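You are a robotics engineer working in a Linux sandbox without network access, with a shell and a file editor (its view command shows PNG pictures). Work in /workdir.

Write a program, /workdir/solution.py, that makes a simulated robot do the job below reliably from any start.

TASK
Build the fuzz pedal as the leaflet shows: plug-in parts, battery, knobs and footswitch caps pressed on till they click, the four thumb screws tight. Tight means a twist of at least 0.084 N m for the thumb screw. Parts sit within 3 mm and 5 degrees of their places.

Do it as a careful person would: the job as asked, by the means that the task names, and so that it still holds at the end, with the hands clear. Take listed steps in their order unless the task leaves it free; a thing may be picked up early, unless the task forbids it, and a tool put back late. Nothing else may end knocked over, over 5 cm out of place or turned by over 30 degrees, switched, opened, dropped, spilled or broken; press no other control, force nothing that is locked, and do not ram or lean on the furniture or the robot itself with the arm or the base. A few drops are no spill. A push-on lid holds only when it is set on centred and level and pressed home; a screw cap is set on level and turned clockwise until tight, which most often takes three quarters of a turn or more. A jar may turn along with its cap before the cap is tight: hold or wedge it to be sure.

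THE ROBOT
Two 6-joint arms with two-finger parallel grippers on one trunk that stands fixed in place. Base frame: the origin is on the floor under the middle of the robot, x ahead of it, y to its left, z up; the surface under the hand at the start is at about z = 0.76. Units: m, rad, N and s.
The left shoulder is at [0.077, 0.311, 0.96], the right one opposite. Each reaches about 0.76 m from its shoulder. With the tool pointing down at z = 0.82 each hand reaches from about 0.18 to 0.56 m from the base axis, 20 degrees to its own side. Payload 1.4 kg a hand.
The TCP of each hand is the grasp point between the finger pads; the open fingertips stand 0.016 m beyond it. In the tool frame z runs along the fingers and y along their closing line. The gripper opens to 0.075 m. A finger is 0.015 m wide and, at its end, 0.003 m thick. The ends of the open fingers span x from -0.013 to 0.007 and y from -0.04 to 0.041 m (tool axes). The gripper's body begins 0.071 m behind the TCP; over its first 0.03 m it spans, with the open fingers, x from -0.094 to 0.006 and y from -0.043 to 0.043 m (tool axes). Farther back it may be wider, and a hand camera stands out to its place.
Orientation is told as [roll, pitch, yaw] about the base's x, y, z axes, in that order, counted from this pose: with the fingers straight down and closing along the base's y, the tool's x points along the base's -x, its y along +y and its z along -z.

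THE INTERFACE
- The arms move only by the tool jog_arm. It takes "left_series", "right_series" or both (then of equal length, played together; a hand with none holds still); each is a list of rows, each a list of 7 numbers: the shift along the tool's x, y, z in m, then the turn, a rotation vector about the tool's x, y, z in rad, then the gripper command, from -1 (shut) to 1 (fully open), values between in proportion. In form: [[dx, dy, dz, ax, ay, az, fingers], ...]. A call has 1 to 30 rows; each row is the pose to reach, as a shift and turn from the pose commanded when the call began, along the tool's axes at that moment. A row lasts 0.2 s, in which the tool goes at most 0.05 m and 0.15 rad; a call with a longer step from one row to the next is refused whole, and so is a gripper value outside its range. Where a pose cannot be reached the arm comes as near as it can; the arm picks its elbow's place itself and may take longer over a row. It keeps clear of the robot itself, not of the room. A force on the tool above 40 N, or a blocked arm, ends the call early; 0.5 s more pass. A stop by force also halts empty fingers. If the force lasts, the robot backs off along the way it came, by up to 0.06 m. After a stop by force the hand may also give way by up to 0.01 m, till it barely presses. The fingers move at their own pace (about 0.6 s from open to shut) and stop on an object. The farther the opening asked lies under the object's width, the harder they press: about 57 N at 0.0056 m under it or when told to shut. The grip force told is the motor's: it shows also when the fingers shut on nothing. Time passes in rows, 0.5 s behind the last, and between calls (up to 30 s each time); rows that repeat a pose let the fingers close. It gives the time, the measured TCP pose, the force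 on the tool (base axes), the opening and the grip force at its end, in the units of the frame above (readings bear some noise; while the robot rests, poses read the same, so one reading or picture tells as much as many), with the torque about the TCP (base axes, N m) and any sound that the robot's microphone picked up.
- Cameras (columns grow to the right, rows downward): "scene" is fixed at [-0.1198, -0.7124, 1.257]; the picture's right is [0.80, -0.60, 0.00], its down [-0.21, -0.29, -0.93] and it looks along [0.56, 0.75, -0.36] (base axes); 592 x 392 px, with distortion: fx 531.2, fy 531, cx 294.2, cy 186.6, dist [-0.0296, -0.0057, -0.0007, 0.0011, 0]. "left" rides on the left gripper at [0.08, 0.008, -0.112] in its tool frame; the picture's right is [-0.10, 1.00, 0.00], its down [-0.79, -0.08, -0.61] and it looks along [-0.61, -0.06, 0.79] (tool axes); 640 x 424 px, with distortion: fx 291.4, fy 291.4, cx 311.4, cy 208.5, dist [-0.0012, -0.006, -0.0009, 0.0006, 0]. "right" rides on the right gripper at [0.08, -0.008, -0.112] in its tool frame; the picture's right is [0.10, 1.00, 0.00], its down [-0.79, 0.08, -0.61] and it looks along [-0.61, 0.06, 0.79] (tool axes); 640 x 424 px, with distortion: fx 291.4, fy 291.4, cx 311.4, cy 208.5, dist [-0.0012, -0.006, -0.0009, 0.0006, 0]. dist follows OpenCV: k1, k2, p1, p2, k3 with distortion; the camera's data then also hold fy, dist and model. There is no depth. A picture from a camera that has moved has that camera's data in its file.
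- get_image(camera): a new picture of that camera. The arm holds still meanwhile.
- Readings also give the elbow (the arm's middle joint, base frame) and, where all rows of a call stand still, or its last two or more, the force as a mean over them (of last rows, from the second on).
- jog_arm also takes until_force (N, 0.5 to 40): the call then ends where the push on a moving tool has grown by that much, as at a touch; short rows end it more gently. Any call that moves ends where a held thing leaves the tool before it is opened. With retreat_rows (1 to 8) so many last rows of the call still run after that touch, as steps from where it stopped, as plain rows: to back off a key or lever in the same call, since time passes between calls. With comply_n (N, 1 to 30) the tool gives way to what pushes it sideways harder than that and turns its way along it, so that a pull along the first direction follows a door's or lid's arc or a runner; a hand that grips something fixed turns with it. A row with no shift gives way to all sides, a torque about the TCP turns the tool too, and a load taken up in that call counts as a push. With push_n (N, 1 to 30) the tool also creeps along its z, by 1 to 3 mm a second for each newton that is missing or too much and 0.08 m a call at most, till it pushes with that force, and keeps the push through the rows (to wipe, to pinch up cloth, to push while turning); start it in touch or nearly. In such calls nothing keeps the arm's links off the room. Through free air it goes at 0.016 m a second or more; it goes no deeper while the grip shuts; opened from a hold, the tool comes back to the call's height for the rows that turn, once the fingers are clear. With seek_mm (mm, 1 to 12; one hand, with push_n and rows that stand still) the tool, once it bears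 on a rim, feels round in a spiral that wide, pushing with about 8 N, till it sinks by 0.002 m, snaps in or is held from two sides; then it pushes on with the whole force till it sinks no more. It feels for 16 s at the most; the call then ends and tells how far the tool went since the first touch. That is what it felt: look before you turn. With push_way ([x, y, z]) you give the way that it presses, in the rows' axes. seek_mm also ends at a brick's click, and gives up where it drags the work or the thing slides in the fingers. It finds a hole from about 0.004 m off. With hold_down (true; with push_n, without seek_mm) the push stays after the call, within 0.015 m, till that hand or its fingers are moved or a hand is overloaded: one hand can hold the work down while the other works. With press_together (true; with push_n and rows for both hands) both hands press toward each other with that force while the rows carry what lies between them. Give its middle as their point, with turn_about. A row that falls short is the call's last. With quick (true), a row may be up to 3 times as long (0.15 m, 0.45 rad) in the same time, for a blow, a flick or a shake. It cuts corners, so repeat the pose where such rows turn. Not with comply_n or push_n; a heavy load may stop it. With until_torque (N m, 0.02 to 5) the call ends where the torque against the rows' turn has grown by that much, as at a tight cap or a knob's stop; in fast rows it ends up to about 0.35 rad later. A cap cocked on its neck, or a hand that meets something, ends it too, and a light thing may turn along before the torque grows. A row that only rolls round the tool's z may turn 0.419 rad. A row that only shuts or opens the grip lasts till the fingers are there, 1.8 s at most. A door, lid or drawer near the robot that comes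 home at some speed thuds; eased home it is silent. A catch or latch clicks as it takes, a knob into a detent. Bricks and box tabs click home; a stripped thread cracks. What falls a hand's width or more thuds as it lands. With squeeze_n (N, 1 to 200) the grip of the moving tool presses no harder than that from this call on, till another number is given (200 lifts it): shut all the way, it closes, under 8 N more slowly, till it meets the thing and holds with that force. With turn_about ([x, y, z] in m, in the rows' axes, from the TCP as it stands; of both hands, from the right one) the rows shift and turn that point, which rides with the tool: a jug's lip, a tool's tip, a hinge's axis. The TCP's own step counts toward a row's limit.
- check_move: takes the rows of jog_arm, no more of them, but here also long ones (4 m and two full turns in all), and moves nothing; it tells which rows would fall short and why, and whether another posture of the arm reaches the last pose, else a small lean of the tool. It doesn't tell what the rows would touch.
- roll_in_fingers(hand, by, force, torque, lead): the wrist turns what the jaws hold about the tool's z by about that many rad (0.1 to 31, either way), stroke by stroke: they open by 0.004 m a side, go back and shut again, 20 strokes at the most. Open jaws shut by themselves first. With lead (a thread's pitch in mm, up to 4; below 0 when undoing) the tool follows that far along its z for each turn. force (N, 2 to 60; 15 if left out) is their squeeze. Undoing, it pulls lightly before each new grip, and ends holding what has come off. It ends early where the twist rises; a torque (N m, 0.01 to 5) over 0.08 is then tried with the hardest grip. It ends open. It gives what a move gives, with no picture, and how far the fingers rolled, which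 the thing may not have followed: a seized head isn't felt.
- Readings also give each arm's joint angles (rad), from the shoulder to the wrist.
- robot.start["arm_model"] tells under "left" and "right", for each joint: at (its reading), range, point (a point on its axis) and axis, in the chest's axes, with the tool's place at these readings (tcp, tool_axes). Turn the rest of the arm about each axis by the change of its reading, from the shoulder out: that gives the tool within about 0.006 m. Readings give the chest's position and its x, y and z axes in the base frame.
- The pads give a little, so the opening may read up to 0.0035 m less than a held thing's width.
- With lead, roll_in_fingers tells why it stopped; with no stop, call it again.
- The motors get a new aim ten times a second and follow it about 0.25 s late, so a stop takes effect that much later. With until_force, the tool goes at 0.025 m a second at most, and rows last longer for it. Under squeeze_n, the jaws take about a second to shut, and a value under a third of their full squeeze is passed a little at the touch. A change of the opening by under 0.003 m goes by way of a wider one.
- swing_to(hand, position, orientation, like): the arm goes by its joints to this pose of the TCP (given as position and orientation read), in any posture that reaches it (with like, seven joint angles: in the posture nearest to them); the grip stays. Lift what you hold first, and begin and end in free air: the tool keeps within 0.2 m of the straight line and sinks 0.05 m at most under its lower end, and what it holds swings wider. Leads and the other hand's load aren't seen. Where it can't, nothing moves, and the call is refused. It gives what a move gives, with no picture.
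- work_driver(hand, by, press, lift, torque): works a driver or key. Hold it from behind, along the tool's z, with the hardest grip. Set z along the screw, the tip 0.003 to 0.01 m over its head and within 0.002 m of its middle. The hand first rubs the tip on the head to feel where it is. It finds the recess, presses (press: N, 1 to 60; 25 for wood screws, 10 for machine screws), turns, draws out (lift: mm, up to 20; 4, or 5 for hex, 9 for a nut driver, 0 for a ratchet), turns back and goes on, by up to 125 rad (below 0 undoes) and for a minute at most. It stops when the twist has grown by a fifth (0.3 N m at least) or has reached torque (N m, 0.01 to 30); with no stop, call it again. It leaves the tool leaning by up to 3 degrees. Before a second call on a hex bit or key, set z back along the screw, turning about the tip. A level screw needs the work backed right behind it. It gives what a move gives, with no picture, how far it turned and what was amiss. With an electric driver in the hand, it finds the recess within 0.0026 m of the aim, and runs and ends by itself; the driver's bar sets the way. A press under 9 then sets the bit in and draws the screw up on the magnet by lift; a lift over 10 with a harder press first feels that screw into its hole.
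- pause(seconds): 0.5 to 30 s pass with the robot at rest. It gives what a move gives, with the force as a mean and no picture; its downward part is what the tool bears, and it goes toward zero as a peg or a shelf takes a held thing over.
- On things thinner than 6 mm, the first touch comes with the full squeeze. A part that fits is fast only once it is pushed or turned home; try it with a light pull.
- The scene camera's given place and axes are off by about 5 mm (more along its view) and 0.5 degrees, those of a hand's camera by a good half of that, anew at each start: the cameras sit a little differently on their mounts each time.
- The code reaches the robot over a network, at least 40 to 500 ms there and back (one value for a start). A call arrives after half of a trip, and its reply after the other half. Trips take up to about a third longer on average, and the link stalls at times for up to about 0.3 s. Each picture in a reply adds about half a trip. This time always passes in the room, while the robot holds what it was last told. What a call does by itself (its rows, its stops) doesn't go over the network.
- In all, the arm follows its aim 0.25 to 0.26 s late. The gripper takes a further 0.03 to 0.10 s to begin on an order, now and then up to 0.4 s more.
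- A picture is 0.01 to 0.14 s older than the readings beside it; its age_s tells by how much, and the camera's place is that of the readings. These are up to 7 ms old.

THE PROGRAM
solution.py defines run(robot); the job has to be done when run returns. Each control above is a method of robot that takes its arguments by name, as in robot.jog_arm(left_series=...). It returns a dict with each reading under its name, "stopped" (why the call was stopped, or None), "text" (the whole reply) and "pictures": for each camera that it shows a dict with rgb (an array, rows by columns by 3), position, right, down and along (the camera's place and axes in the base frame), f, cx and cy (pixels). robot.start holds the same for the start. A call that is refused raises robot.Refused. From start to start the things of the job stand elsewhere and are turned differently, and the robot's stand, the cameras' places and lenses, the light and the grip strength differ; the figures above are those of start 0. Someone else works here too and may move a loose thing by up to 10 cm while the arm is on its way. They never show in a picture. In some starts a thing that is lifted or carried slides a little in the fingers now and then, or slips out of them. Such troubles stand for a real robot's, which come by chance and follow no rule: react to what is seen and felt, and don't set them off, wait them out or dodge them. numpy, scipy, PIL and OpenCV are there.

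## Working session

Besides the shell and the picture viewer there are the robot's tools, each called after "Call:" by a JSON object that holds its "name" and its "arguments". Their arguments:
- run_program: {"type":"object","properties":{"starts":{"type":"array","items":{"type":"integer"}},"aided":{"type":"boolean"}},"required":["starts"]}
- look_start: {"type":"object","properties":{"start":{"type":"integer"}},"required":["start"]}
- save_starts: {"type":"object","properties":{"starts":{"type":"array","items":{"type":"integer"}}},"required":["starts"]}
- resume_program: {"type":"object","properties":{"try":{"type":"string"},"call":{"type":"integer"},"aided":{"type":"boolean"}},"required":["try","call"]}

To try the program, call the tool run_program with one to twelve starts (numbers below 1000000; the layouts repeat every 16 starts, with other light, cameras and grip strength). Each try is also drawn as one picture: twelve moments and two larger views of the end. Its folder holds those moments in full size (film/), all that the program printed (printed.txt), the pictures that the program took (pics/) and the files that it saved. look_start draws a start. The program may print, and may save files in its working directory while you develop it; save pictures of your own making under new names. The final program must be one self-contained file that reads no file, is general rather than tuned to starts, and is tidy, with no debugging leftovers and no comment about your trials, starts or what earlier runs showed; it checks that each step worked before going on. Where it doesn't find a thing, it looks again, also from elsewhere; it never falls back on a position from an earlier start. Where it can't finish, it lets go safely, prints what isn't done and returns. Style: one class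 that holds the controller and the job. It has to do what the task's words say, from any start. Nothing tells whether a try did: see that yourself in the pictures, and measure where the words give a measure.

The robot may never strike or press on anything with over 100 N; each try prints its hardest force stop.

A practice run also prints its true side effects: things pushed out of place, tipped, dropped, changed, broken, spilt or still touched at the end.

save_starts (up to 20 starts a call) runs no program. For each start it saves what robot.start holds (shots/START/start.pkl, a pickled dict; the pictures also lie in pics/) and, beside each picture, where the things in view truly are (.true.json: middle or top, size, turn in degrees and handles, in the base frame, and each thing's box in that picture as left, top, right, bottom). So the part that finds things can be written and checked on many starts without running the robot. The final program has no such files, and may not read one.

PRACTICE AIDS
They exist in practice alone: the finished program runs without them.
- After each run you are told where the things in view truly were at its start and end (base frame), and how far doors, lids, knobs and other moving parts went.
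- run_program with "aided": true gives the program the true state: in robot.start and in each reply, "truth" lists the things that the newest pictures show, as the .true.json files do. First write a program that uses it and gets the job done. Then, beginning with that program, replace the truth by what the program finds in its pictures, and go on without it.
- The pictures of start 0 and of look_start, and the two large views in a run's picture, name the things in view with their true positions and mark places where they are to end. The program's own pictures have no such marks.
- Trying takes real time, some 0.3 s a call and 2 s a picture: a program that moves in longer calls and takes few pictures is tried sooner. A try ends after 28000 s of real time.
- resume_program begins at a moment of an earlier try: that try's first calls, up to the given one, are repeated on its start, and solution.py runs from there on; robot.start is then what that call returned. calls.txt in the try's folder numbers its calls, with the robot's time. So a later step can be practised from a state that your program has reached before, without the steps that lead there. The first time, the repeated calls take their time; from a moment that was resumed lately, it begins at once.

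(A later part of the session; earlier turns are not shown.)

View /workdir/v/a.png

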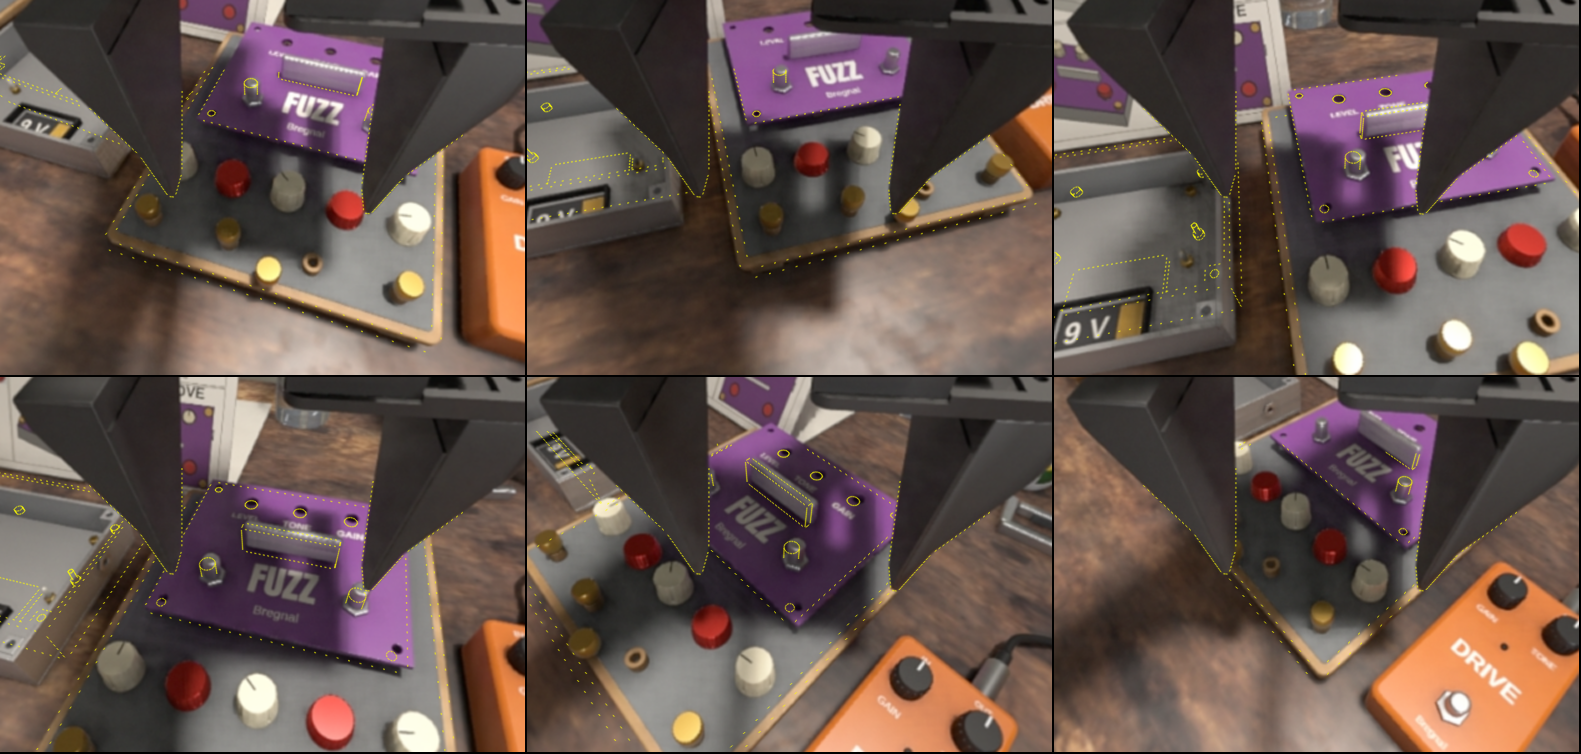

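```bash
cd /workdir; cat > dev/sf.py <<'E'
"""shape refinement: sets=[(pose,[(view,blockers)...])...]; build(params)->shape"""
from runner import *
def refine(sets,build,p,names=None,iters=4,prior=doubt(1,1,0.5,0.5),spreads=(2,1.3,0.9,0.8,0.8,0.8),quiet=False):
    p=np.array(p,float); poses=[s[0] for s in sets]
    for it in range(iters):
        sh=build(p); alt=[build(p+np.eye(len(p))[k]*0.01) for k in range(len(p))]
        assert all(len(a.points)==len(sh.points) for a in alt)
        H=np.eye(len(p))*0.3; g=np.zeros(len(p)); sup=[]; back=[]
        for i,(_,sights) in enumerate(sets):
            A=[];y=[];w=[]
            for v,bl in sights:
                m=seen_marks(v,sh,poses[i],bl)
                if len(m.index)<4: continue
                J=mark_jacobian(m,poses[i][:3,3]); o,ww=nearest_edges(m,spreads[it])
                sight=unit(sh.points-apply(inverse(poses[i]),v.pose[:3,3])); side=unit(sight[:,[1,0,2]]*[-1,1,0])
                P=np.array([((((a.points-sh.points)+side*(a.radii-sh.radii)[:,None])[m.index]@poses[i][:3,:3].T)*J[:,:3]).sum(1)/0.01 for a in alt]).T
                A.append(np.c_[P,J]); y.append(o); w.append(ww); sup.append(edge_agreement(m,poses[i][:3,3],np.zeros((1,6)),0).mean())
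            if not A: back.append(None); continue
            A=np.vstack(A);y=np.concatenate(y);w=np.concatenate(w)/0.3; N=A.T@(A*w[:,None]); r=A.T@(w*y); n=len(p)
            Pi=np.linalg.inv(prior); K=np.linalg.inv(N[n:,n:]+Pi); r[n:]-=Pi@step_between(sets[i][0],poses[i])
            H+=N[:n,:n]-N[:n,n:]@K@N[n:,:n]; g+=r[:n]-N[:n,n:]@K@r[n:]; back.append((K,r[n:],N[n:,:n]))
        d=np.linalg.solve(H,g); p+=d
        for i,x in enumerate(back):
            if x: poses[i]=nudged(poses[i],x[0]@(x[1]-x[2]@d))
    if not quiet: print(dict(zip(names,p.round(2).tolist())) if names else p,'support',round(np.mean(sup),3),'sd',np.sqrt(np.diag(np.linalg.inv(H))))
    return p,poses
E
cat > dev/t7.py <<'E'
from sf import *
import x1,t3,io,contextlib
prog.VIEWS_KEPT=30
ti=PedalBuilder.take_in
def take(self,view,thing,fit):
    if 'tray' in thing.name and thing.name+'seen' in self.__dict__: return
    if 'tray' in thing.name:
        self.__dict__[thing.name+'seen']=1; fit.information=fit.information*1e-4; fit.pull=fit.pull*0
    ti(self,view,thing,fit)
PedalBuilder.take_in=take
B=[]
for S in range(8):
    with contextlib.redirect_stdout(io.StringIO()): b=t3.replay(f'/workdir/runs/008_start{S}')
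    print(S,*[ps(b.T[n].pose) for n in('board','panel')],b.table.pose[2,3].round(4))
    for v in b.views: v.hand=v.hand.side; v.fields={0:v.fields[0]}; v.tints={}
    B.append({n:(t.pose,[(v,b.blockers(v,t,t.pose[:3,3])) for v in b.views if np.linalg.norm(v.pose[:3,3]-t.pose[:3,3])<0.27]) for n,t in b.T.items()})
def tray(p): return make_shape(block(0,0,p[2],p[3],p[5],p[4])+rect(0,0,p[0],p[1],0)+rect(0,0,p[2],p[3],p[4])+rect(0,0,p[2],p[3],p[5]))
for n in('parts tray','panel tray'):
  sets=[x[n] for x in B]
  sets=[(match(s,tray([100.3,90,105.1,94.8,-0.7,-7]),P,doubt(4,2,0.3,1.5)).pose,s) for P,s in sets]
  for z in(-5,-7,-9,-12):
    p,poses=refine(sets,tray,[100.3,90,105.1,94.8,-0.7,z],'a b c d top bottom'.split(),5)
  m='board' if n[1]=='a' and n[2]=='r' else 'panel'
  print(np.array([(inverse(P)@x[m][0])[:3,3]*1000 for P,x in zip(poses,B)]))
def board(p):
    parts = box(0, 0, 33, 52, -1.6, 0, "green", foot=False)[:1]+rect(0,0,p[0],p[1],0) + circle(p[2], p[3], p[4], 0) + circle(p[2], -p[3], p[4], 0)
    for x in (p[5], p[6]):
        parts += box(x, 0, p[7], p[8], 0, p[9], "black")
        parts += cylinder(x, p[10], p[11], 0, p[9], "black") + cylinder(x, -p[10], p[11], 0, p[9], "black")
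    for y in (-p[12], 0, p[12]):
        parts += box(p[13], y, p[14], p[14], 0, p[15], "silver") + cylinder(p[13], y, p[16], p[15], p[17], "silver", foot=False)
    return make_shape(parts)
try: refine([x['board'] for x in B],board,[33,52,-26.3,46,2.2,.7,-22.3,6,10.3,5.5,31,5.5,36,22.6,5.7,11,3,40],'hx hy holex holey holer s1 s2 rx ry sh sy sr py px pw ph r top'.split(),spreads=(1,.9,.8,.8))
except AssertionError: print('count')
def panel(p):
    parts = block(0, 0, 59, 72.5, -2, 0)+rect(0,0,p[0],p[1],0) + box(p[2], 0, p[3], p[4], 0, p[5])
    for side in (-1, 1):
        parts += circle(p[6], side * p[7], p[8], 0) + circle(-p[6], side * p[7], p[8], 0) + circle(p[9], side * p[10], p[11], 0)
        parts += cylinder(p[12], side * p[13], p[14], 2.5, p[15], foot=False)
    return make_shape(parts + circle(p[9], 0, p[11], 0))
refine([x['panel'] for x in B],panel,[59,72.5,0,2.5,29.7,21,51,64.5,2.5,41,36,4.4,-28.6,42.7,4.5,15],'hx hy bx bw bl bh sx sy sr px py pr fx fy fr fh'.split(),spreads=(1,.9,.8,.8))
E
time python3 dev/t7.py
```

```text
0 [619.52 186.02 795.02] yaw 0.5 tilt 0.9 [ 593.29 -210.47  798.37] yaw -2.5 tilt 0.3 0.7581
1 [618.22 178.04 793.98] yaw -0.4 tilt 0.1 [ 605.47 -219.57  797.19] yaw -0.4 tilt 0.6 0.7567
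2 [624.78 154.74 796.46] yaw -2.4 tilt 0.1 [ 596.91 -241.09  797.53] yaw -2.9 tilt 0.5 0.7592
3 [615.5  162.93 794.78] yaw -2.1 tilt 0.2 [ 588.15 -233.67  798.9 ] yaw -2.1 tilt 0.3 0.7578
4 [563.72 203.64 793.13] yaw -1.9 tilt 0.7 [ 621.43 -205.14  795.37] yaw -0.3 tilt 0.6 0.7557
5 [607.88 184.53 792.56] yaw 0.2 tilt 0.5 [ 585.05 -204.84  796.3 ] yaw 0.9 tilt 0.3 0.756
6 [604.52 182.5  795.21] yaw 0.3 tilt 0.1 [ 593.12 -215.17  798.72] yaw 0.2 tilt 0.6 0.7584
7 [614.27 179.64 795.57] yaw -0.2 tilt 0.3 [ 595.61 -215.45  797.5 ] yaw 0.4 tilt 0.6 0.7576
{'a': 100.14, 'b': 90.35, 'c': 104.94, 'd': 95.39, 'top': -1.32, 'bottom': -4.73} support 0.795 sd [0.05 0.02 0.05 0.01 0.04 0.12]
{'a': 100.14, 'b': 90.34, 'c': 104.95, 'd': 95.38, 'top': -1.3, 'bottom': -5.38} support 0.795 sd [0.05 0.02 0.05 0.01 0.04 0.12]
{'a': 100.14, 'b': 90.35, 'c': 104.96, 'd': 95.35, 'top': -1.27, 'bottom': -5.95} support 0.793 sd [0.05 0.02 0.05 0.01 0.04 0.13]
{'a': 100.14, 'b': 90.34, 'c': 104.95, 'd': 95.34, 'top': -1.26, 'bottom': -6.55} support 0.791 sd [0.05 0.02 0.05 0.01 0.04 0.13]
[[54.53  0.16 12.47]
 [54.51 -0.04 12.35]
 [55.15 -0.26 12.22]
 [55.12 -0.19 12.34]
 [54.91  0.8   9.66]
 [54.64 -0.19 12.77]
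 [55.04 -0.05 11.98]
 [54.46 -0.34 12.69]]
{'a': 100.37, 'b': 90.28, 'c': 105.26, 'd': 95.08, 'top': -1.01, 'bottom': -1.88} support 0.828 sd [0.08 0.02 0.08 0.01 0.05 0.1 ]
{'a': 100.29, 'b': 90.28, 'c': 105.24, 'd': 95.03, 'top': -0.94, 'bottom': -3.77} support 0.827 sd [0.08 0.02 0.08 0.01 0.05 0.13]
{'a': 100.31, 'b': 90.28, 'c': 105.25, 'd': 95.03, 'top': -0.93, 'bottom': -4.63} support 0.825 sd [0.08 0.02 0.08 0.01 0.05 0.14]
{'a': 100.35, 'b': 90.28, 'c': 105.26, 'd': 95.03, 'top': -0.94, 'bottom': -5.67} support 0.823 sd [0.08 0.02 0.08 0.01 0.05 0.14]
[[42.33 -0.1  15.89]
 [42.5  -0.29 15.81]
 [42.2   0.15 15.7 ]
 [42.33 -0.24 15.79]
 [47.16  0.17 15.75]
 [42.23 -0.26 15.6 ]
 [42.3  -0.05 16.02]
 [43.15 -0.09 15.59]]
{'hx': 33.0, 'hy': 52.3, 'holex': -26.42, 'holey': 46.09, 'holer': 2.21, 's1': 0.75, 's2': -22.19, 'rx': 5.87, 'ry': 10.41, 'sh': 5.32, 'sy': 31.11, 'sr': 5.48, 'py': 36.11, 'px': 22.67, 'pw': 5.71, 'ph': 11.04, 'r': 2.86, 'top': 39.32} support 0.509 sd [0.05 0.03 0.07 0.05 0.04 0.05 0.05 0.03 0.02 0.04 0.02 0.01 0.02 0.05 0.02 0.05 0.02 0.05]
{'hx': 59.47, 'hy': 72.74, 'bx': 0.46, 'bw': 1.67, 'bl': 29.56, 'bh': 20.15, 'sx': 50.91, 'sy': 64.65, 'sr': 2.5, 'px': 41.24, 'py': 36.04, 'pr': 4.33, 'fx': -29.77, 'fy': 42.16, 'fr': 4.68, 'fh': 16.54} support 0.636 sd [0.05 0.02 0.05 0.03 0.03 0.05 0.06 0.03 0.02 0.04 0.03 0.02 0.06 0.02 0.02 0.07]
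real	1m4.735s
user	0m58.691s
sys	0m5.868s
```

```bash
cd /workdir; python3 - <<'E'
import sys; sys.path.insert(0,'dev')
from ed import *
sub('c_const','''LANDMARKS = {"board": 0.0376, "panel": 0.04, "enclosure": 0.0, "parts tray": 0.026, "panel tray": 0.026}''','''DECKS = {"board": 0.038, "panel": 0.0412, "enclosure": 0.0, "parts tray": 0.026, "panel tray": 0.026}
LANDMARKS = ("board", "panel", "enclosure")''')
sub('c_kit','block(0, 0, 105.6, 95.3, -26, 0) + rect(0, 0, 100.8, 90.5, 0) + rect(0, 0, 105.6, 95.3, -0.7)','block(0, 0, 105, 95.2, -26, 0) + rect(0, 0, 100.2, 90.3, 0) + rect(0, 0, 105, 95.2, -1.1)',
'''    parts = tray_parts() + block(-73.3, 0, 6.8, 11.5, 0, 5.4) + block(-24.5, -48, 6.8, 11.5, 0, 5.4)
    for side in (-1, 1):
        parts += peg(-73.3, side * 34, 5.7, 0, 5.4) + peg(-73.3, side * 68, 5.7, 0, 5.4)
''','''    parts = tray_parts() + box(-73.5, 0, 6.8, 11.5, 0, 5.4) + box(-24.5, -48, 6.8, 11.5, 0, 5.4)
    for side in (-1, 1):
        parts += cylinder(-73.5, side * 34, 5.7, 0, 5.4) + cylinder(-73.5, side * 68, 5.7, 0, 5.4)
''','box(0, 0, 33, 52, -1.6','box(0, 0, 33, 52.2, -1.6','box(x, 0, 6, 10.3, 0, 5.5, "black")','box(x, 0, 5.9, 10.4, 0, 5.4, "black")','cylinder(22.6, y, 3, 11, 40,','cylinder(22.6, y, 2.9, 11, 39.7,',
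'box(0, 0, 59, 72.5, -2, 0, "purple", foot=False) + box(0, 0, 2.5, 29.7, 0, 21)','box(0, 0, 59.3, 72.7, -2, 0, "purple", foot=False) + box(0, 0, 2, 29.7, 0, 20)',
'cylinder(-28.6, side * 42.7, 4.5, 2.5, 15, foot=False) + peg(-28.6, side * 42.7, 7, 0, 2.5)','cylinder(-29.8, side * 42.1, 4.6, 2.5, 16.4, foot=False) + peg(-29.8, side * 42.1, 7, 0, 2.5)','block(-28.6, side * 42.7, 6','block(-29.8, side * 42.1, 6')
s=open('src/e_find.py').read().replace('LANDMARKS','DECKS'); open('src/e_find.py','w').write(s)
sub('e_find','''def find_outline(self, thing, middle, half, yaws):
        """Finds one of the large things, which all lie level, by its outline in the newest view."""
        view = self.views[-1]
''','''def find_outline(self, thing, view, middle, half, yaws):
        """Finds one of the large things, which all lie level, by its outline."""
''','doubt(100, 3, 1, 20) if plate else doubt(100, 0.5, 0.08, 20))','doubt(100, 0.7, 0.2, 20) if plate else doubt(100, 0.3, 0.05, 20))\n        if thing.name not in LANDMARKS:\n            fit.information, fit.pull = fit.information / 20, fit.pull / 20')
cut('/workdir/dev/runner.py','def bootstrap(b):',None,'''def survey(b,h,hook=None):
    if not hasattr(b,'T'): b.T={n:b.add(n) for n in DECKS}
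    T=b.T; s=1 if h is b.left else -1; n,n2=('board','parts tray') if s>0 else ('panel','panel tray')
    b.travel(h,frame((0.45,0.2*s,0.955),TOOL_DOWN)); b.look(h); first=b.views[-1]
    ok=b.find_outline(T[n],first,(0.58,0.2*s),(0.1,0.1),np.arange(0,360,7.5)*DEG)
    mid=T[n].pose[:3,3]-((0.055,0,0.012) if s>0 else (0.042,0,0.015))
    for (x,y),bear,dist in (((-0.03,0),0,0.22),((-0.05,0.045),-30,0.17),((0.04,0.045),-25,0.17),((0.05,0),0,0.18),((0.04,-0.045),35,0.17),((-0.05,-0.045),40,0.17),((-0.06,0),0,0.17)):
        b.travel(h,b.viewpoint(h,mid+(x,y,0),bear*DEG,dist)); b.look(h)
    ok2=b.find_outline(T[n2],first,mid[:2],(0.05,0.05),np.arange(-12,13,3)*DEG)
    if hook: hook(b,h)
    b.travel(h,b.viewpoint(h,np.array([0.57,-0.02,0.77]),0,0.22)); b.look(h)
    if T['enclosure'].pose is None: ok3=b.find_outline(T['enclosure'],b.views[-1],(0.55,-0.02),(0.1,0.08),np.arange(-12,13,4)*DEG)
    else: ok3=b.measure(b.views[-1],T['enclosure'])
    b.travel(h,b.viewpoint(h,T['enclosure'].pose[:3,3]+(0,0,0.01),40*s*DEG,0.18)); b.look(h)
    if not(ok and ok2 and ok3): print('SURVEY',h.side,ok,ok2,ok3)
''')
open('dev/x1.py','w').write('''from runner import *
def experiment(b,hook=None):
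    for h in b.hands: survey(b,h,hook)
def run(robot):
    experiment(PedalBuilder(Logged(robot)))
''')
sub('/workdir/dev/t3.py',"    for n in LANDMARKS: print(n,","    print(*[ps(t.pose) for t in b.T.values()],sep='\\n')\n    for n in LANDMARKS: print(n,",'(2,19,20)','(8,18,20)')
E
python3 dev/t3.py 3 4
```

```text
[615.86 163.31 794.67] yaw -2.1 tilt 0.2
[ 589.05 -232.92  798.23] yaw -1.8 tilt 0.3
[554.22 -33.04 757.08] yaw -2.2 tilt 0.1
[560.61 165.19 783.02] yaw -2.0 tilt 0.1
[ 539.51 -230.66  783.22] yaw -1.8 tilt 0.0
board 67/1.5 69/2.0 59/2.0 57/1.7 51/2.5 64/1.0 66/1.7 69/1.3 60/2.3
panel 68/3.2 74/2.0 62/4.1 47/6.0 65/7.3 63/3.0 74/1.5 69/5.5 68/4.1
enclosure 62/3.2 65/3.7
[564.59 203.37 794.47] yaw -1.9 tilt 0.4
[ 621.75 -207.01  796.67] yaw -0.2 tilt 0.5
[600.61 -13.84 756.59] yaw 0.6 tilt 0.1
[509.11 205.42 782.64] yaw -1.8 tilt 0.1
[ 572.6  -207.4   782.63] yaw -0.0 tilt 0.0
board 70/2.0 69/3.8 63/1.0 24/2.5 23/3.4 72/2.8 71/2.6 77/3.4 67/5.5 64/5.1
panel 64/2.9 74/2.4 64/2.7 58/4.5 58/3.1 70/0.9 67/1.4 66/2.4 71/2.7
enclosure 41/2.8 53/4.3
```

Call:
{"name": "run_program", "arguments": {"starts": [8,9,10,11,12,13,14,15]}}

```text
start 8: the program ran to its end; ended at 65 s after 41 calls; force stops 0; side effects: none; picture: runs/009_start8/film.png
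truly, at the start (base frame, m): circuit board middle [0.618, 0.178, 0.817], turned -90.0 degrees; pedal face panel middle [0.606, -0.218, 0.805], turned -90.0 degrees; transistor middle [0.538, 0.094, 0.793], turned 93.0 degrees; capacitor middle [0.489, 0.212, 0.796], turned -90.0 degrees; capacitor middle [0.505, 0.099, 0.795], turned 67.0 degrees; amplifier chip middle [0.468, 0.166, 0.791], turned 110.0 degrees; relay middle [0.516, 0.164, 0.794], turned -15.0 degrees; pedal battery middle [0.538, 0.218, 0.795], turned -86.0 degrees; thumb screw middle [0.477, -0.146, 0.796], turned 180.0 degrees; thumb screw middle [0.467, -0.206, 0.795], turned 27.0 degrees; thumb screw middle [0.477, -0.242, 0.796], turned 180.0 degrees; thumb screw middle [0.477, -0.29, 0.796], turned 180.0 degrees; pedal knob middle [0.516, -0.146, 0.794], turned -90.0 degrees; pedal knob middle [0.516, -0.218, 0.794], turned -40.0 degrees; pedal knob middle [0.516, -0.29, 0.794], turned 10.0 degrees; footswitch cap middle [0.516, -0.182, 0.791], turned -90.0 degrees
truly, at the end (base frame, m): circuit board middle [0.618, 0.178, 0.817], turned -90.0 degrees; pedal face panel middle [0.606, -0.218, 0.805], turned -90.0 degrees; transistor middle [0.558, 0.169, 0.793], turned -127.0 degrees; transistor middle [0.538, 0.094, 0.793], turned 93.0 degrees; capacitor middle [0.489, 0.212, 0.796], turned -90.0 degrees; capacitor middle [0.505, 0.099, 0.795], turned 67.0 degrees; amplifier chip middle [0.468, 0.166, 0.791], turned 110.0 degrees; relay middle [0.516, 0.164, 0.794], turned -15.0 degrees; pedal battery middle [0.538, 0.218, 0.795], turned -86.0 degrees; thumb screw middle [0.477, -0.146, 0.796], turned 180.0 degrees; thumb screw middle [0.467, -0.206, 0.795], turned 27.0 degrees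; thumb screw middle [0.477, -0.242, 0.796], turned 180.0 degrees; thumb screw middle [0.477, -0.29, 0.796], turned 180.0 degrees; pedal knob middle [0.516, -0.146, 0.794], turned -90.0 degrees; pedal knob middle [0.516, -0.218, 0.794], turned -40.0 degrees; pedal knob middle [0.516, -0.29, 0.794], turned 10.0 degrees

start 9: the program ran to its end; ended at 64 s after 41 calls; force stops 0; side effects: none; picture: runs/009_start9/film.png
truly, at the start (base frame, m): circuit board middle [0.618, 0.178, 0.817], turned -90.0 degrees; pedal face panel middle [0.606, -0.218, 0.805], turned -90.0 degrees; transistor middle [0.573, 0.255, 0.793], turned -40.0 degrees; transistor middle [0.498, 0.232, 0.791], turned 160.0 degrees; capacitor middle [0.477, 0.253, 0.795], turned 175.0 degrees; capacitor middle [0.542, 0.094, 0.795], turned -89.0 degrees; amplifier chip middle [0.622, 0.257, 0.791], turned 163.0 degrees; relay middle [0.52, 0.138, 0.794], turned -109.0 degrees; pedal battery middle [0.533, 0.231, 0.795], turned -74.0 degrees; thumb screw middle [0.477, -0.146, 0.796], turned -180.0 degrees; thumb screw middle [0.477, -0.194, 0.796], turned -180.0 degrees; thumb screw middle [0.477, -0.242, 0.796], turned -180.0 degrees; thumb screw middle [0.477, -0.29, 0.796], turned -180.0 degrees; pedal knob middle [0.516, -0.146, 0.794], turned -90.0 degrees; pedal knob middle [0.516, -0.218, 0.794], turned -40.0 degrees; pedal knob middle [0.516, -0.29, 0.794], turned 10.0 degrees
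truly, at the end (base frame, m): circuit board middle [0.618, 0.178, 0.817], turned -90.0 degrees; pedal face panel middle [0.606, -0.218, 0.805], turned -90.0 degrees; transistor middle [0.573, 0.255, 0.793], turned -40.0 degrees; transistor middle [0.498, 0.232, 0.791], turned 160.0 degrees; capacitor middle [0.542, 0.094, 0.795], turned -89.0 degrees; amplifier chip middle [0.622, 0.257, 0.791], turned 163.0 degrees; relay middle [0.52, 0.138, 0.794], turned -109.0 degrees; pedal battery middle [0.533, 0.231, 0.795], turned -74.0 degrees; thumb screw middle [0.477, -0.146, 0.796], turned -180.0 degrees; thumb screw middle [0.477, -0.194, 0.796], turned -180.0 degrees; thumb screw middle [0.477, -0.242, 0.796], turned -180.0 degrees; thumb screw middle [0.477, -0.29, 0.796], turned -180.0 degrees; pedal knob middle [0.516, -0.146, 0.794], turned -90.0 degrees; pedal knob middle [0.516, -0.218, 0.794], turned -40.0 degrees; pedal knob middle [0.516, -0.29, 0.794], turned 10.0 degrees; footswitch cap middle [0.516, -0.182, 0.791], turned -90.0 degrees

start 10: the program ran to its end; ended at 63 s after 41 calls; force stops 0; side effects: none; picture: runs/009_start10/film.png
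truly, at the start (base frame, m): circuit board middle [0.618, 0.178, 0.817], turned -90.0 degrees; pedal face panel middle [0.603, -0.21, 0.805], turned -88.0 degrees; transistor middle [0.573, 0.101, 0.793], turned -72.0 degrees; transistor middle [0.504, 0.15, 0.793], turned -93.0 degrees; capacitor middle [0.646, 0.1, 0.795], turned -48.0 degrees; capacitor middle [0.466, 0.097, 0.795], turned 30.0 degrees; amplifier chip middle [0.543, 0.104, 0.791], turned 18.0 degrees; relay middle [0.556, 0.161, 0.796], turned -125.0 degrees; pedal battery middle [0.538, 0.218, 0.795], turned -86.0 degrees; thumb screw middle [0.471, -0.143, 0.796], turned -178.0 degrees; thumb screw middle [0.473, -0.191, 0.796], turned -178.0 degrees; thumb screw middle [0.467, -0.227, 0.795], turned 59.0 degrees; thumb screw middle [0.476, -0.287, 0.796], turned -178.0 degrees; pedal knob middle [0.51, -0.142, 0.794], turned -88.0 degrees; pedal knob middle [0.513, -0.213, 0.794], turned -38.0 degrees; pedal knob middle [0.515, -0.285, 0.794], turned 12.0 degrees
truly, at the end (base frame, m): circuit board middle [0.618, 0.178, 0.817], turned -90.0 degrees; pedal face panel middle [0.603, -0.21, 0.805], turned -88.0 degrees; transistor middle [0.573, 0.101, 0.793], turned -72.0 degrees; transistor middle [0.507, 0.115, 0.791], turned -176.0 degrees; capacitor middle [0.646, 0.1, 0.795], turned -48.0 degrees; capacitor middle [0.466, 0.097, 0.795], turned 30.0 degrees; amplifier chip middle [0.543, 0.104, 0.791], turned 18.0 degrees; relay middle [0.556, 0.161, 0.796], turned -125.0 degrees; pedal battery middle [0.538, 0.218, 0.795], turned -86.0 degrees; thumb screw middle [0.471, -0.143, 0.796], turned -178.0 degrees; thumb screw middle [0.473, -0.191, 0.796], turned -178.0 degrees;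 thumb screw middle [0.467, -0.227, 0.795], turned 59.0 degrees; thumb screw middle [0.476, -0.287, 0.796], turned -178.0 degrees; pedal knob middle [0.51, -0.142, 0.794], turned -88.0 degrees; pedal knob middle [0.513, -0.213, 0.794], turned -38.0 degrees; pedal knob middle [0.515, -0.285, 0.794], turned 12.0 degrees

start 11: the program ran to its end; ended at 63 s after 41 calls; force stops 0; side effects: none; picture: runs/009_start11/film.png
truly, at the start (base frame, m): circuit board middle [0.619, 0.147, 0.817], turned 88.0 degrees; pedal face panel middle [0.596, -0.208, 0.805], turned -90.0 degrees; transistor middle [0.615, 0.236, 0.793], turned -164.0 degrees; transistor middle [0.489, 0.144, 0.794], turned -90.0 degrees; capacitor middle [0.559, 0.091, 0.795], turned -122.0 degrees; capacitor middle [0.521, 0.119, 0.795], turned 103.0 degrees; amplifier chip middle [0.655, 0.234, 0.791], turned 102.0 degrees; relay middle [0.548, 0.163, 0.794], turned 95.0 degrees; pedal battery middle [0.536, 0.228, 0.795], turned -162.0 degrees; thumb screw middle [0.466, -0.137, 0.796], turned -180.0 degrees; thumb screw middle [0.467, -0.185, 0.796], turned -180.0 degrees; thumb screw middle [0.467, -0.233, 0.796], turned -180.0 degrees; thumb screw middle [0.467, -0.281, 0.796], turned -180.0 degrees; pedal knob middle [0.505, -0.136, 0.794], turned -90.0 degrees; pedal knob middle [0.506, -0.208, 0.794], turned -40.0 degrees; pedal knob middle [0.506, -0.28, 0.794], turned 10.0 degrees
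truly, at the end (base frame, m): circuit board middle [0.619, 0.147, 0.817], turned 88.0 degrees; pedal face panel middle [0.596, -0.208, 0.805], turned -90.0 degrees; transistor middle [0.615, 0.236, 0.793], turned -164.0 degrees; transistor middle [0.489, 0.144, 0.794], turned -90.0 degrees; capacitor middle [0.559, 0.091, 0.795], turned -122.0 degrees; capacitor middle [0.521, 0.119, 0.795], turned 103.0 degrees; amplifier chip middle [0.655, 0.234, 0.791], turned 102.0 degrees; relay middle [0.548, 0.163, 0.794], turned 95.0 degrees; pedal battery middle [0.536, 0.228, 0.795], turned -162.0 degrees; thumb screw middle [0.466, -0.137, 0.796], turned -180.0 degrees; thumb screw middle [0.467, -0.185, 0.796], turned -180.0 degrees; thumb screw middle [0.467, -0.233, 0.796], turned -180.0 degrees; thumb screw middle [0.467, -0.281, 0.796], turned -180.0 degrees; pedal knob middle [0.505, -0.136, 0.794], turned -90.0 degrees; pedal knob middle [0.506, -0.208, 0.794], turned -40.0 degrees; pedal knob middle [0.506, -0.28, 0.794], turned 10.0 degrees

start 12: the program ran to its end; ended at 61 s after 41 calls; force stops 0; side effects: none; picture: runs/009_start12/film.png
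truly, at the start (base frame, m): circuit board middle [0.618, 0.178, 0.817], turned -90.0 degrees; pedal face panel middle [0.606, -0.218, 0.805], turned -90.0 degrees; transistor middle [0.474, 0.208, 0.793], turned 50.0 degrees; transistor middle [0.575, 0.09, 0.793], turned -80.0 degrees; capacitor middle [0.544, 0.167, 0.795], turned -107.0 degrees; capacitor middle [0.485, 0.155, 0.795], turned -83.0 degrees; amplifier chip middle [0.577, 0.266, 0.791], turned 167.0 degrees; relay middle [0.64, 0.096, 0.794], turned 104.0 degrees; pedal battery middle [0.538, 0.218, 0.795], turned -86.0 degrees; thumb screw middle [0.477, -0.146, 0.796], turned -180.0 degrees; thumb screw middle [0.477, -0.194, 0.796], turned -180.0 degrees; thumb screw middle [0.477, -0.242, 0.796], turned -180.0 degrees; thumb screw middle [0.477, -0.29, 0.796], turned -180.0 degrees; pedal knob middle [0.516, -0.146, 0.794], turned -90.0 degrees; pedal knob middle [0.516, -0.218, 0.794], turned -40.0 degrees; pedal knob middle [0.516, -0.29, 0.794], turned 10.0 degrees
truly, at the end (base frame, m): circuit board middle [0.618, 0.178, 0.817], turned -90.0 degrees; pedal face panel middle [0.606, -0.218, 0.805], turned -90.0 degrees; transistor middle [0.474, 0.208, 0.793], turned 50.0 degrees; transistor middle [0.575, 0.09, 0.793], turned -80.0 degrees; capacitor middle [0.544, 0.167, 0.795], turned -107.0 degrees; capacitor middle [0.485, 0.155, 0.795], turned -83.0 degrees; amplifier chip middle [0.577, 0.266, 0.791], turned 167.0 degrees; relay middle [0.64, 0.096, 0.794], turned 104.0 degrees; pedal battery middle [0.538, 0.218, 0.795], turned -86.0 degrees; thumb screw middle [0.477, -0.146, 0.796], turned -180.0 degrees; thumb screw middle [0.477, -0.194, 0.796], turned -180.0 degrees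; thumb screw middle [0.477, -0.242, 0.796], turned -180.0 degrees; thumb screw middle [0.477, -0.29, 0.796], turned -180.0 degrees; pedal knob middle [0.516, -0.146, 0.794], turned -90.0 degrees; pedal knob middle [0.516, -0.218, 0.794], turned -40.0 degrees; pedal knob middle [0.516, -0.29, 0.794], turned 10.0 degrees

start 13: the program ran to its end; ended at 63 s after 41 calls; force stops 0; side effects: none; picture: runs/009_start13/film.png
truly, at the start (base frame, m): circuit board middle [0.618, 0.178, 0.817], turned -90.0 degrees; pedal face panel middle [0.602, -0.214, 0.805], turned -90.0 degrees; transistor middle [0.562, 0.13, 0.793], turned -99.0 degrees; transistor middle [0.624, 0.094, 0.793], turned -31.0 degrees; capacitor middle [0.635, 0.262, 0.795], turned 59.0 degrees; capacitor middle [0.655, 0.092, 0.795], turned 73.0 degrees; amplifier chip middle [0.502, 0.089, 0.791], turned -22.0 degrees; relay middle [0.56, 0.246, 0.794], turned -17.0 degrees; pedal battery middle [0.497, 0.236, 0.799], turned -36.0 degrees; thumb screw middle [0.474, -0.142, 0.796], turned 180.0 degrees; thumb screw middle [0.476, -0.178, 0.795], turned 49.0 degrees; thumb screw middle [0.46, -0.215, 0.795], turned -158.0 degrees; thumb screw middle [0.461, -0.3, 0.795], turned -162.0 degrees; pedal knob middle [0.513, -0.142, 0.794], turned -90.0 degrees; pedal knob middle [0.512, -0.214, 0.794], turned -40.0 degrees; pedal knob middle [0.464, -0.256, 0.794], turned -99.0 degrees
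truly, at the end (base frame, m): circuit board middle [0.618, 0.178, 0.817], turned -90.0 degrees; pedal face panel middle [0.602, -0.214, 0.805], turned -90.0 degrees; transistor middle [0.562, 0.13, 0.793], turned -99.0 degrees; transistor middle [0.624, 0.094, 0.793], turned -31.0 degrees; capacitor middle [0.635, 0.262, 0.795], turned 59.0 degrees; capacitor middle [0.655, 0.092, 0.795], turned 73.0 degrees; amplifier chip middle [0.549, 0.111, 0.791], turned -22.0 degrees; relay middle [0.56, 0.246, 0.794], turned -17.0 degrees; pedal battery middle [0.497, 0.236, 0.799], turned -36.0 degrees; thumb screw middle [0.474, -0.142, 0.796], turned 180.0 degrees; thumb screw middle [0.476, -0.178, 0.795], turned 49.0 degrees; thumb screw middle [0.46, -0.215, 0.795], turned -158.0 degrees; thumb screw middle [0.461, -0.3, 0.795], turned -162.0 degrees; pedal knob middle [0.513, -0.142, 0.794], turned -90.0 degrees; pedal knob middle [0.512, -0.214, 0.794], turned -40.0 degrees; pedal knob middle [0.464, -0.256, 0.794], turned -99.0 degrees

start 14: the program ran to its end; ended at 64 s after 41 calls; force stops 0; side effects: none; picture: runs/009_start14/film.png
truly, at the start (base frame, m): circuit board middle [0.618, 0.178, 0.817], turned -90.0 degrees; pedal face panel middle [0.606, -0.218, 0.805], turned -90.0 degrees; transistor middle [0.502, 0.249, 0.793], turned 22.0 degrees; transistor middle [0.489, 0.144, 0.794], turned -90.0 degrees; capacitor middle [0.514, 0.108, 0.795], turned -119.0 degrees; capacitor middle [0.489, 0.174, 0.796], turned -168.0 degrees; amplifier chip middle [0.583, 0.093, 0.791], turned 177.0 degrees; relay middle [0.645, 0.265, 0.794], turned -174.0 degrees; pedal battery middle [0.538, 0.218, 0.795], turned -86.0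 degrees; thumb screw middle [0.477, -0.146, 0.796], turned 180.0 degrees; thumb screw middle [0.465, -0.202, 0.795], turned -128.0 degrees; thumb screw middle [0.477, -0.242, 0.796], turned 180.0 degrees; thumb screw middle [0.477, -0.29, 0.796], turned 180.0 degrees; pedal knob middle [0.516, -0.146, 0.794], turned -90.0 degrees; pedal knob middle [0.516, -0.218, 0.794], turned -40.0 degrees; pedal knob middle [0.516, -0.29, 0.794], turned 10.0 degrees
truly, at the end (base frame, m): circuit board middle [0.618, 0.178, 0.817], turned -90.0 degrees; pedal face panel middle [0.606, -0.218, 0.805], turned -90.0 degrees; transistor middle [0.502, 0.249, 0.793], turned 22.0 degrees; transistor middle [0.489, 0.144, 0.794], turned -90.0 degrees; capacitor middle [0.514, 0.108, 0.795], turned -119.0 degrees; capacitor middle [0.489, 0.174, 0.796], turned -168.0 degrees; amplifier chip middle [0.583, 0.093, 0.791], turned 177.0 degrees; relay middle [0.645, 0.265, 0.794], turned -174.0 degrees; pedal battery middle [0.538, 0.218, 0.795], turned -86.0 degrees; thumb screw middle [0.477, -0.146, 0.796], turned 180.0 degrees; thumb screw middle [0.465, -0.202, 0.795], turned -128.0 degrees; thumb screw middle [0.477, -0.242, 0.796], turned 180.0 degrees; thumb screw middle [0.477, -0.29, 0.796], turned 180.0 degrees; pedal knob middle [0.516, -0.146, 0.794], turned -90.0 degrees; pedal knob middle [0.516, -0.218, 0.794], turned -40.0 degrees; pedal knob middle [0.516, -0.29, 0.794], turned 10.0 degrees

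start 15: the program ran to its end; ended at 75 s after 41 calls; force stops 0; side effects: none; picture: runs/009_start15/film.png
truly, at the start (base frame, m): circuit board middle [0.618, 0.178, 0.817], turned -90.0 degrees; pedal face panel middle [0.606, -0.218, 0.805], turned -90.0 degrees; transistor middle [0.542, 0.169, 0.793], turned -97.0 degrees; transistor middle [0.489, 0.177, 0.793], turned 139.0 degrees; capacitor middle [0.512, 0.196, 0.791], turned -131.0 degrees; capacitor middle [0.564, 0.131, 0.795], turned 118.0 degrees; amplifier chip middle [0.52, 0.139, 0.791], turned -66.0 degrees; relay middle [0.554, 0.095, 0.794], turned -111.0 degrees; pedal battery middle [0.538, 0.218, 0.795], turned -86.0 degrees; thumb screw middle [0.477, -0.146, 0.796], turned 180.0 degrees; thumb screw middle [0.476, -0.208, 0.795], turned -11.0 degrees; thumb screw middle [0.477, -0.242, 0.796], turned 180.0 degrees; thumb screw middle [0.477, -0.29, 0.796], turned 180.0 degrees; pedal knob middle [0.516, -0.146, 0.794], turned -90.0 degrees; pedal knob middle [0.516, -0.218, 0.794], turned -40.0 degrees; pedal knob middle [0.516, -0.29, 0.794], turned 10.0 degrees
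truly, at the end (base frame, m): circuit board middle [0.618, 0.178, 0.817], turned -90.0 degrees; pedal face panel middle [0.606, -0.218, 0.805], turned -90.0 degrees; transistor middle [0.542, 0.169, 0.793], turned -97.0 degrees; transistor middle [0.489, 0.177, 0.793], turned 139.0 degrees; capacitor middle [0.512, 0.196, 0.791], turned -131.0 degrees; capacitor middle [0.564, 0.131, 0.795], turned 118.0 degrees; amplifier chip middle [0.52, 0.139, 0.791], turned -66.0 degrees; relay middle [0.554, 0.095, 0.794], turned -111.0 degrees; pedal battery middle [0.538, 0.218, 0.795], turned -86.0 degrees; thumb screw middle [0.477, -0.146, 0.796], turned 180.0 degrees; thumb screw middle [0.476, -0.208, 0.795], turned -11.0 degrees; thumb screw middle [0.477, -0.242, 0.796], turned 180.0 degrees; thumb screw middle [0.477, -0.29, 0.796], turned 180.0 degrees; pedal knob middle [0.516, -0.146, 0.794], turned -90.0 degrees; pedal knob middle [0.516, -0.218, 0.794], turned -40.0 degrees; pedal knob middle [0.516, -0.29, 0.794], turned 10.0 degrees
```

```bash
cd /workdir; mkdir -p cache; cat > dev/c1.py <<'E'
from runner import *
import x1,t3,glob
def freeze(b,path):
    r=b.robot; b.robot=None; keep={k:b.__dict__.pop(k) for k in list(b.__dict__) if callable(b.__dict__[k])}
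    for v in b.views: v.fields={0:v.fields[0]}; v.tints={}
    pickle.dump(b,open(path,'wb')); b.robot=r; b.__dict__.update(keep)
if __name__=='__main__':
  for S in map(int,sys.argv[1:]):
    d=glob.glob(f'/workdir/runs/00[89]_start{S}')[0]
    b=t3.replay(d,lambda b:x1.experiment(b,lambda b,h:freeze(b,f'/workdir/cache/{S}{h.side}.pkl')))
    print(S,*[n+' '+' '.join(l[n] for l in b.log if n in l) for n in LANDMARKS],sep=' | ')
E
(python3 dev/c1.py 0 1 2 3 4 5 6 7 > v/c1a.txt 2>&1 &  python3 dev/c1.py 8 9 10 11 12 13 14 15 > v/c1b.txt 2>&1; wait); cat v/c1a.txt v/c1b.txt
cat > dev/truth.py <<'E'
import json,glob,numpy as np
NAME={'circuit board':'board','pedal face panel':'panel','amplifier chip':'chip','pedal battery':'battery','thumb screw':'screw','pedal knob':'knob','footswitch cap':'cap'}
def truth(S):
    out=[]
    for f in glob.glob(f'/workdir/shots/{S}/pics/*.true.json'):
        for t in json.load(open(f))['things']:
            t['name']=NAME.get(t['name'],t['name'])
            if not any(u['name']==t['name'] and u['centre']==t['centre'] for u in out): out.append(t)
    for t in out:
        if S==10 and t['centre'][:2]==[0.504,0.15]: t.update(centre=[0.507,0.115,0.791],tilt=90)
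        if S==13 and t['name']=='chip': t.update(centre=[0.549,0.111,0.791])
    return out
E
```

```text
0 | board 52/4.4 63/3.4 47/2.0 49/1.7 49/2.0 58/1.2 57/1.4 66/3.2 | panel 63/2.4 70/2.1 68/3.6 67/2.7 65/1.9 70/2.0 75/0.8 69/2.9 65/3.2 | enclosure 66/4.0 57/3.0
1 | board 62/1.6 68/1.8 56/2.4 59/1.3 49/1.9 63/1.9 70/1.2 69/2.3 59/1.9 | panel 64/3.5 69/1.2 68/3.0 62/2.9 62/3.3 53/1.8 61/1.5 68/2.2 64/2.4 | enclosure 62/3.9 64/3.5
2 | board 48/2.9 58/1.8 50/2.7 49/1.9 45/1.7 58/2.2 58/1.3 64/2.3 59/5.5 | panel 62/2.7 66/2.1 67/4.2 63/4.0 59/3.5 57/2.7 66/1.9 66/3.5 63/2.3 | enclosure 61/3.8 54/3.6
3 | board 67/1.5 69/2.0 59/2.0 57/1.7 51/2.5 64/1.0 66/1.7 69/1.3 60/2.3 | panel 68/3.2 74/2.0 62/4.1 47/6.0 65/7.3 63/3.0 74/1.5 69/5.5 68/4.1 | enclosure 62/3.2 65/3.7
4 | board 70/2.0 69/3.8 63/1.0 24/2.5 23/3.4 72/2.8 71/2.6 77/3.4 67/5.5 64/5.1 | panel 64/2.9 74/2.4 64/2.7 58/4.5 58/3.1 70/0.9 67/1.4 66/2.4 71/2.7 | enclosure 41/2.8 53/4.3
SURVEY left True False True
5 | board 61/2.9 66/1.0 57/4.1 57/2.5 32/2.0 63/2.6 66/1.6 66/1.7 68/3.4 58/2.2 | panel 66/3.4 68/2.6 68/2.5 68/3.2 62/3.2 66/2.8 65/3.4 67/2.3 64/2.1 | enclosure 66/3.0 63/3.5
6 | board 61/3.0 67/3.7 56/3.1 54/3.4 53/2.8 65/1.7 59/2.8 67/4.0 65/3.2 25/5.7 | panel 59/2.8 62/2.7 67/2.4 64/2.3 57/2.9 62/3.4 59/2.8 64/4.1 58/1.8 | enclosure 63/4.0 62/4.7
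SURVEY right True True False
7 | board 66/1.5 62/1.6 54/2.7 54/1.5 47/2.2 66/2.0 63/1.5 63/2.6 67/3.0 | panel 62/3.0 68/2.2 67/2.5 60/2.4 62/3.3 52/1.3 66/0.9 65/2.8 56/2.4 | enclosure 62/2.7
8 | board 54/2.9 58/1.1 55/3.4 51/1.7 45/0.9 62/1.6 61/1.2 67/1.0 68/2.7 61/2.2 | panel 45/3.9 68/4.7 69/3.1 66/3.7 46/3.5 74/2.6 69/2.2 68/1.8 | enclosure 62/4.1 64/3.8
9 | board 63/1.8 70/1.3 58/3.2 56/1.3 51/1.8 64/2.4 69/1.6 69/1.4 63/2.0 | panel 66/3.1 69/2.4 68/2.0 67/1.5 60/3.6 56/1.7 67/2.9 68/2.2 71/2.6 | enclosure 58/3.9 63/3.4
10 | board 57/3.5 63/3.2 49/2.0 44/2.6 50/3.0 54/1.0 58/0.8 62/2.9 58/2.3 | panel 58/2.3 70/2.0 67/2.6 63/1.5 63/2.7 54/1.1 71/1.2 68/3.4 65/2.1 | enclosure 57/3.9 56/2.3
11 | board 51/1.6 44/4.2 60/2.2 33/5.7 55/2.9 60/1.4 51/2.0 59/3.0 50/2.6 47/2.4 | panel 66/3.1 68/1.6 66/2.0 67/1.0 58/2.6 58/0.8 77/0.9 66/1.8 72/1.5 | enclosure 64/1.8 62/3.2
12 | board 71/1.3 67/2.2 59/2.9 57/0.6 53/2.7 70/1.4 70/0.8 68/2.1 | panel 58/2.4 29/3.0 61/3.8 60/4.8 59/3.3 72/3.6 64/4.3 | enclosure 62/4.8 58/4.0
13 | board 71/1.3 70/1.5 59/2.1 58/2.4 57/2.6 68/1.0 72/2.4 70/3.4 23/2.4 | panel 66/2.8 66/2.2 65/3.9 66/2.2 57/3.2 64/1.1 81/1.4 66/4.1 69/3.0 | enclosure 51/4.4 53/5.6
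14 | board 50/4.1 49/2.6 47/1.9 18/1.0 23/1.4 57/1.8 60/2.3 58/5.0 | panel 60/3.4 75/2.3 70/2.9 66/1.6 65/2.8 62/2.2 69/1.4 70/3.1 72/3.4 | enclosure 55/4.0 46/3.1
15 | board 69/1.1 72/1.4 60/1.7 56/0.7 55/1.9 71/1.5 75/1.6 70/2.0 67/1.1 26/1.8 | panel 64/4.5 69/3.7 73/1.4 67/2.9 62/3.4 56/2.7 67/2.5 70/1.8 70/2.9 | enclosure 66/3.7 48/4.5
```

```bash
cd /workdir; cat > dev/t8.py <<'E'
from runner import *
import x1,t3,glob
ims=[]
for S in sys.argv[1:]:
  def hook(b,v):
    for t in b.known(*LANDMARKS):
        f=v.fits.get(id(t))
        if f and f.count>30 and (f.support<0.37 or getattr(f,'surprise',0)>5):
            rows=b.relation(t,v); C=rows@b.covariance@rows.T
            g=match([(v,b.blockers(v,t,t.pose[:3,3]))],t.shape,t.pose,C*4+doubt(2,2,.5,.5)); st=step_between(t.pose,g.pose)
            print(S,len(b.log),t.name,f.count,round(f.support,2),round(f.surprise,1),'wide',round(g.support,2),st*1000,'sd',np.sqrt(np.diag(C))*1000,v.hand.joints)
            ims.append(overlay(b,v,[t],scale=2,box='auto'))
  t3.replay(glob.glob(f'/workdir/runs/00[89]_start{S}')[0],hook=hook)
tile(ims[:9],3)
E
python3 dev/t8.py 4 14 12 3
```

```text
4 5 board 483 0.24 2.5 wide 0.62 [ 2.22 -2.16  0.48 -4.34  1.16 -0.94] sd [0.51 0.65 0.61 2.48 3.16 2.76] [-0.21  1.01  0.51  1.53  0.   -0.03]
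4 6 board 321 0.23 3.4 wide 0.51 [ 1.91 -2.95  1.5  -8.44  1.67 -3.38] sd [0.7  0.78 0.68 2.72 3.36 2.89] [-0.32  0.95  0.61  1.46 -0.   -0.65]
4 10 board 404 0.67 5.5 wide 0.68 [-1.28 -1.7   1.4  -7.4  10.21  2.91] sd [0.42 0.4  0.33 1.93 2.03 1.97] [-0.62  1.    0.47  1.35 -0.01 -0.77]
4 20 board 493 0.64 5.1 wide 0.64 [-0.58 -0.65  0.59  2.33 10.11 -3.97] sd [0.36 0.36 0.31 2.03 2.4  2.11] [0.55 1.   0.51 1.41 0.   0.76]
14 6 board 395 0.18 1.0 wide 0.47 [-3.71 -0.84 -0.91 -5.62  7.55 -7.75] sd [0.75 0.69 0.64 2.74 3.04 2.8 ] [-0.32  0.93  0.64  1.41 -0.   -0.65]
14 7 board 47 0.23 1.4 wide 0.51 [-2.2  -1.5  -1.49 -3.26 -3.79  2.98] sd [0.77 0.82 0.71 2.65 3.14 2.75] [-0.35  0.99  0.57  1.68  0.   -0.72]
12 13 panel 75 0.29 3.0 wide 0.74 [3.3  2.54 3.16 0.21 5.95 5.79] sd [0.96 0.69 0.83 3.16 3.36 3.18] [0.29 1.   0.55 1.7  0.   0.56]
3 15 panel 299 0.47 6.0 wide 0.7 [ 3.52  0.49  0.42 -9.14  0.35 -7.83] sd [0.52 0.73 0.59 2.23 2.44 2.55] [0.18 0.99 0.51 1.44 0.02 0.04]
3 16 panel 245 0.65 7.3 wide 0.66 [  3.72  -1.95   1.45 -16.84  -0.08 -12.75] sd [0.69 0.84 0.7  2.58 2.79 2.63] [ 0.09  0.94  0.61  1.44  0.03 -0.6 ]
3 19 panel 186 0.69 5.5 wide 0.71 [ -0.31   0.61  -0.    -3.5   -2.22 -11.51] sd [0.56 0.35 0.51 1.96 1.82 1.72] [0.52 0.99 0.49 1.39 0.02 0.01]
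```

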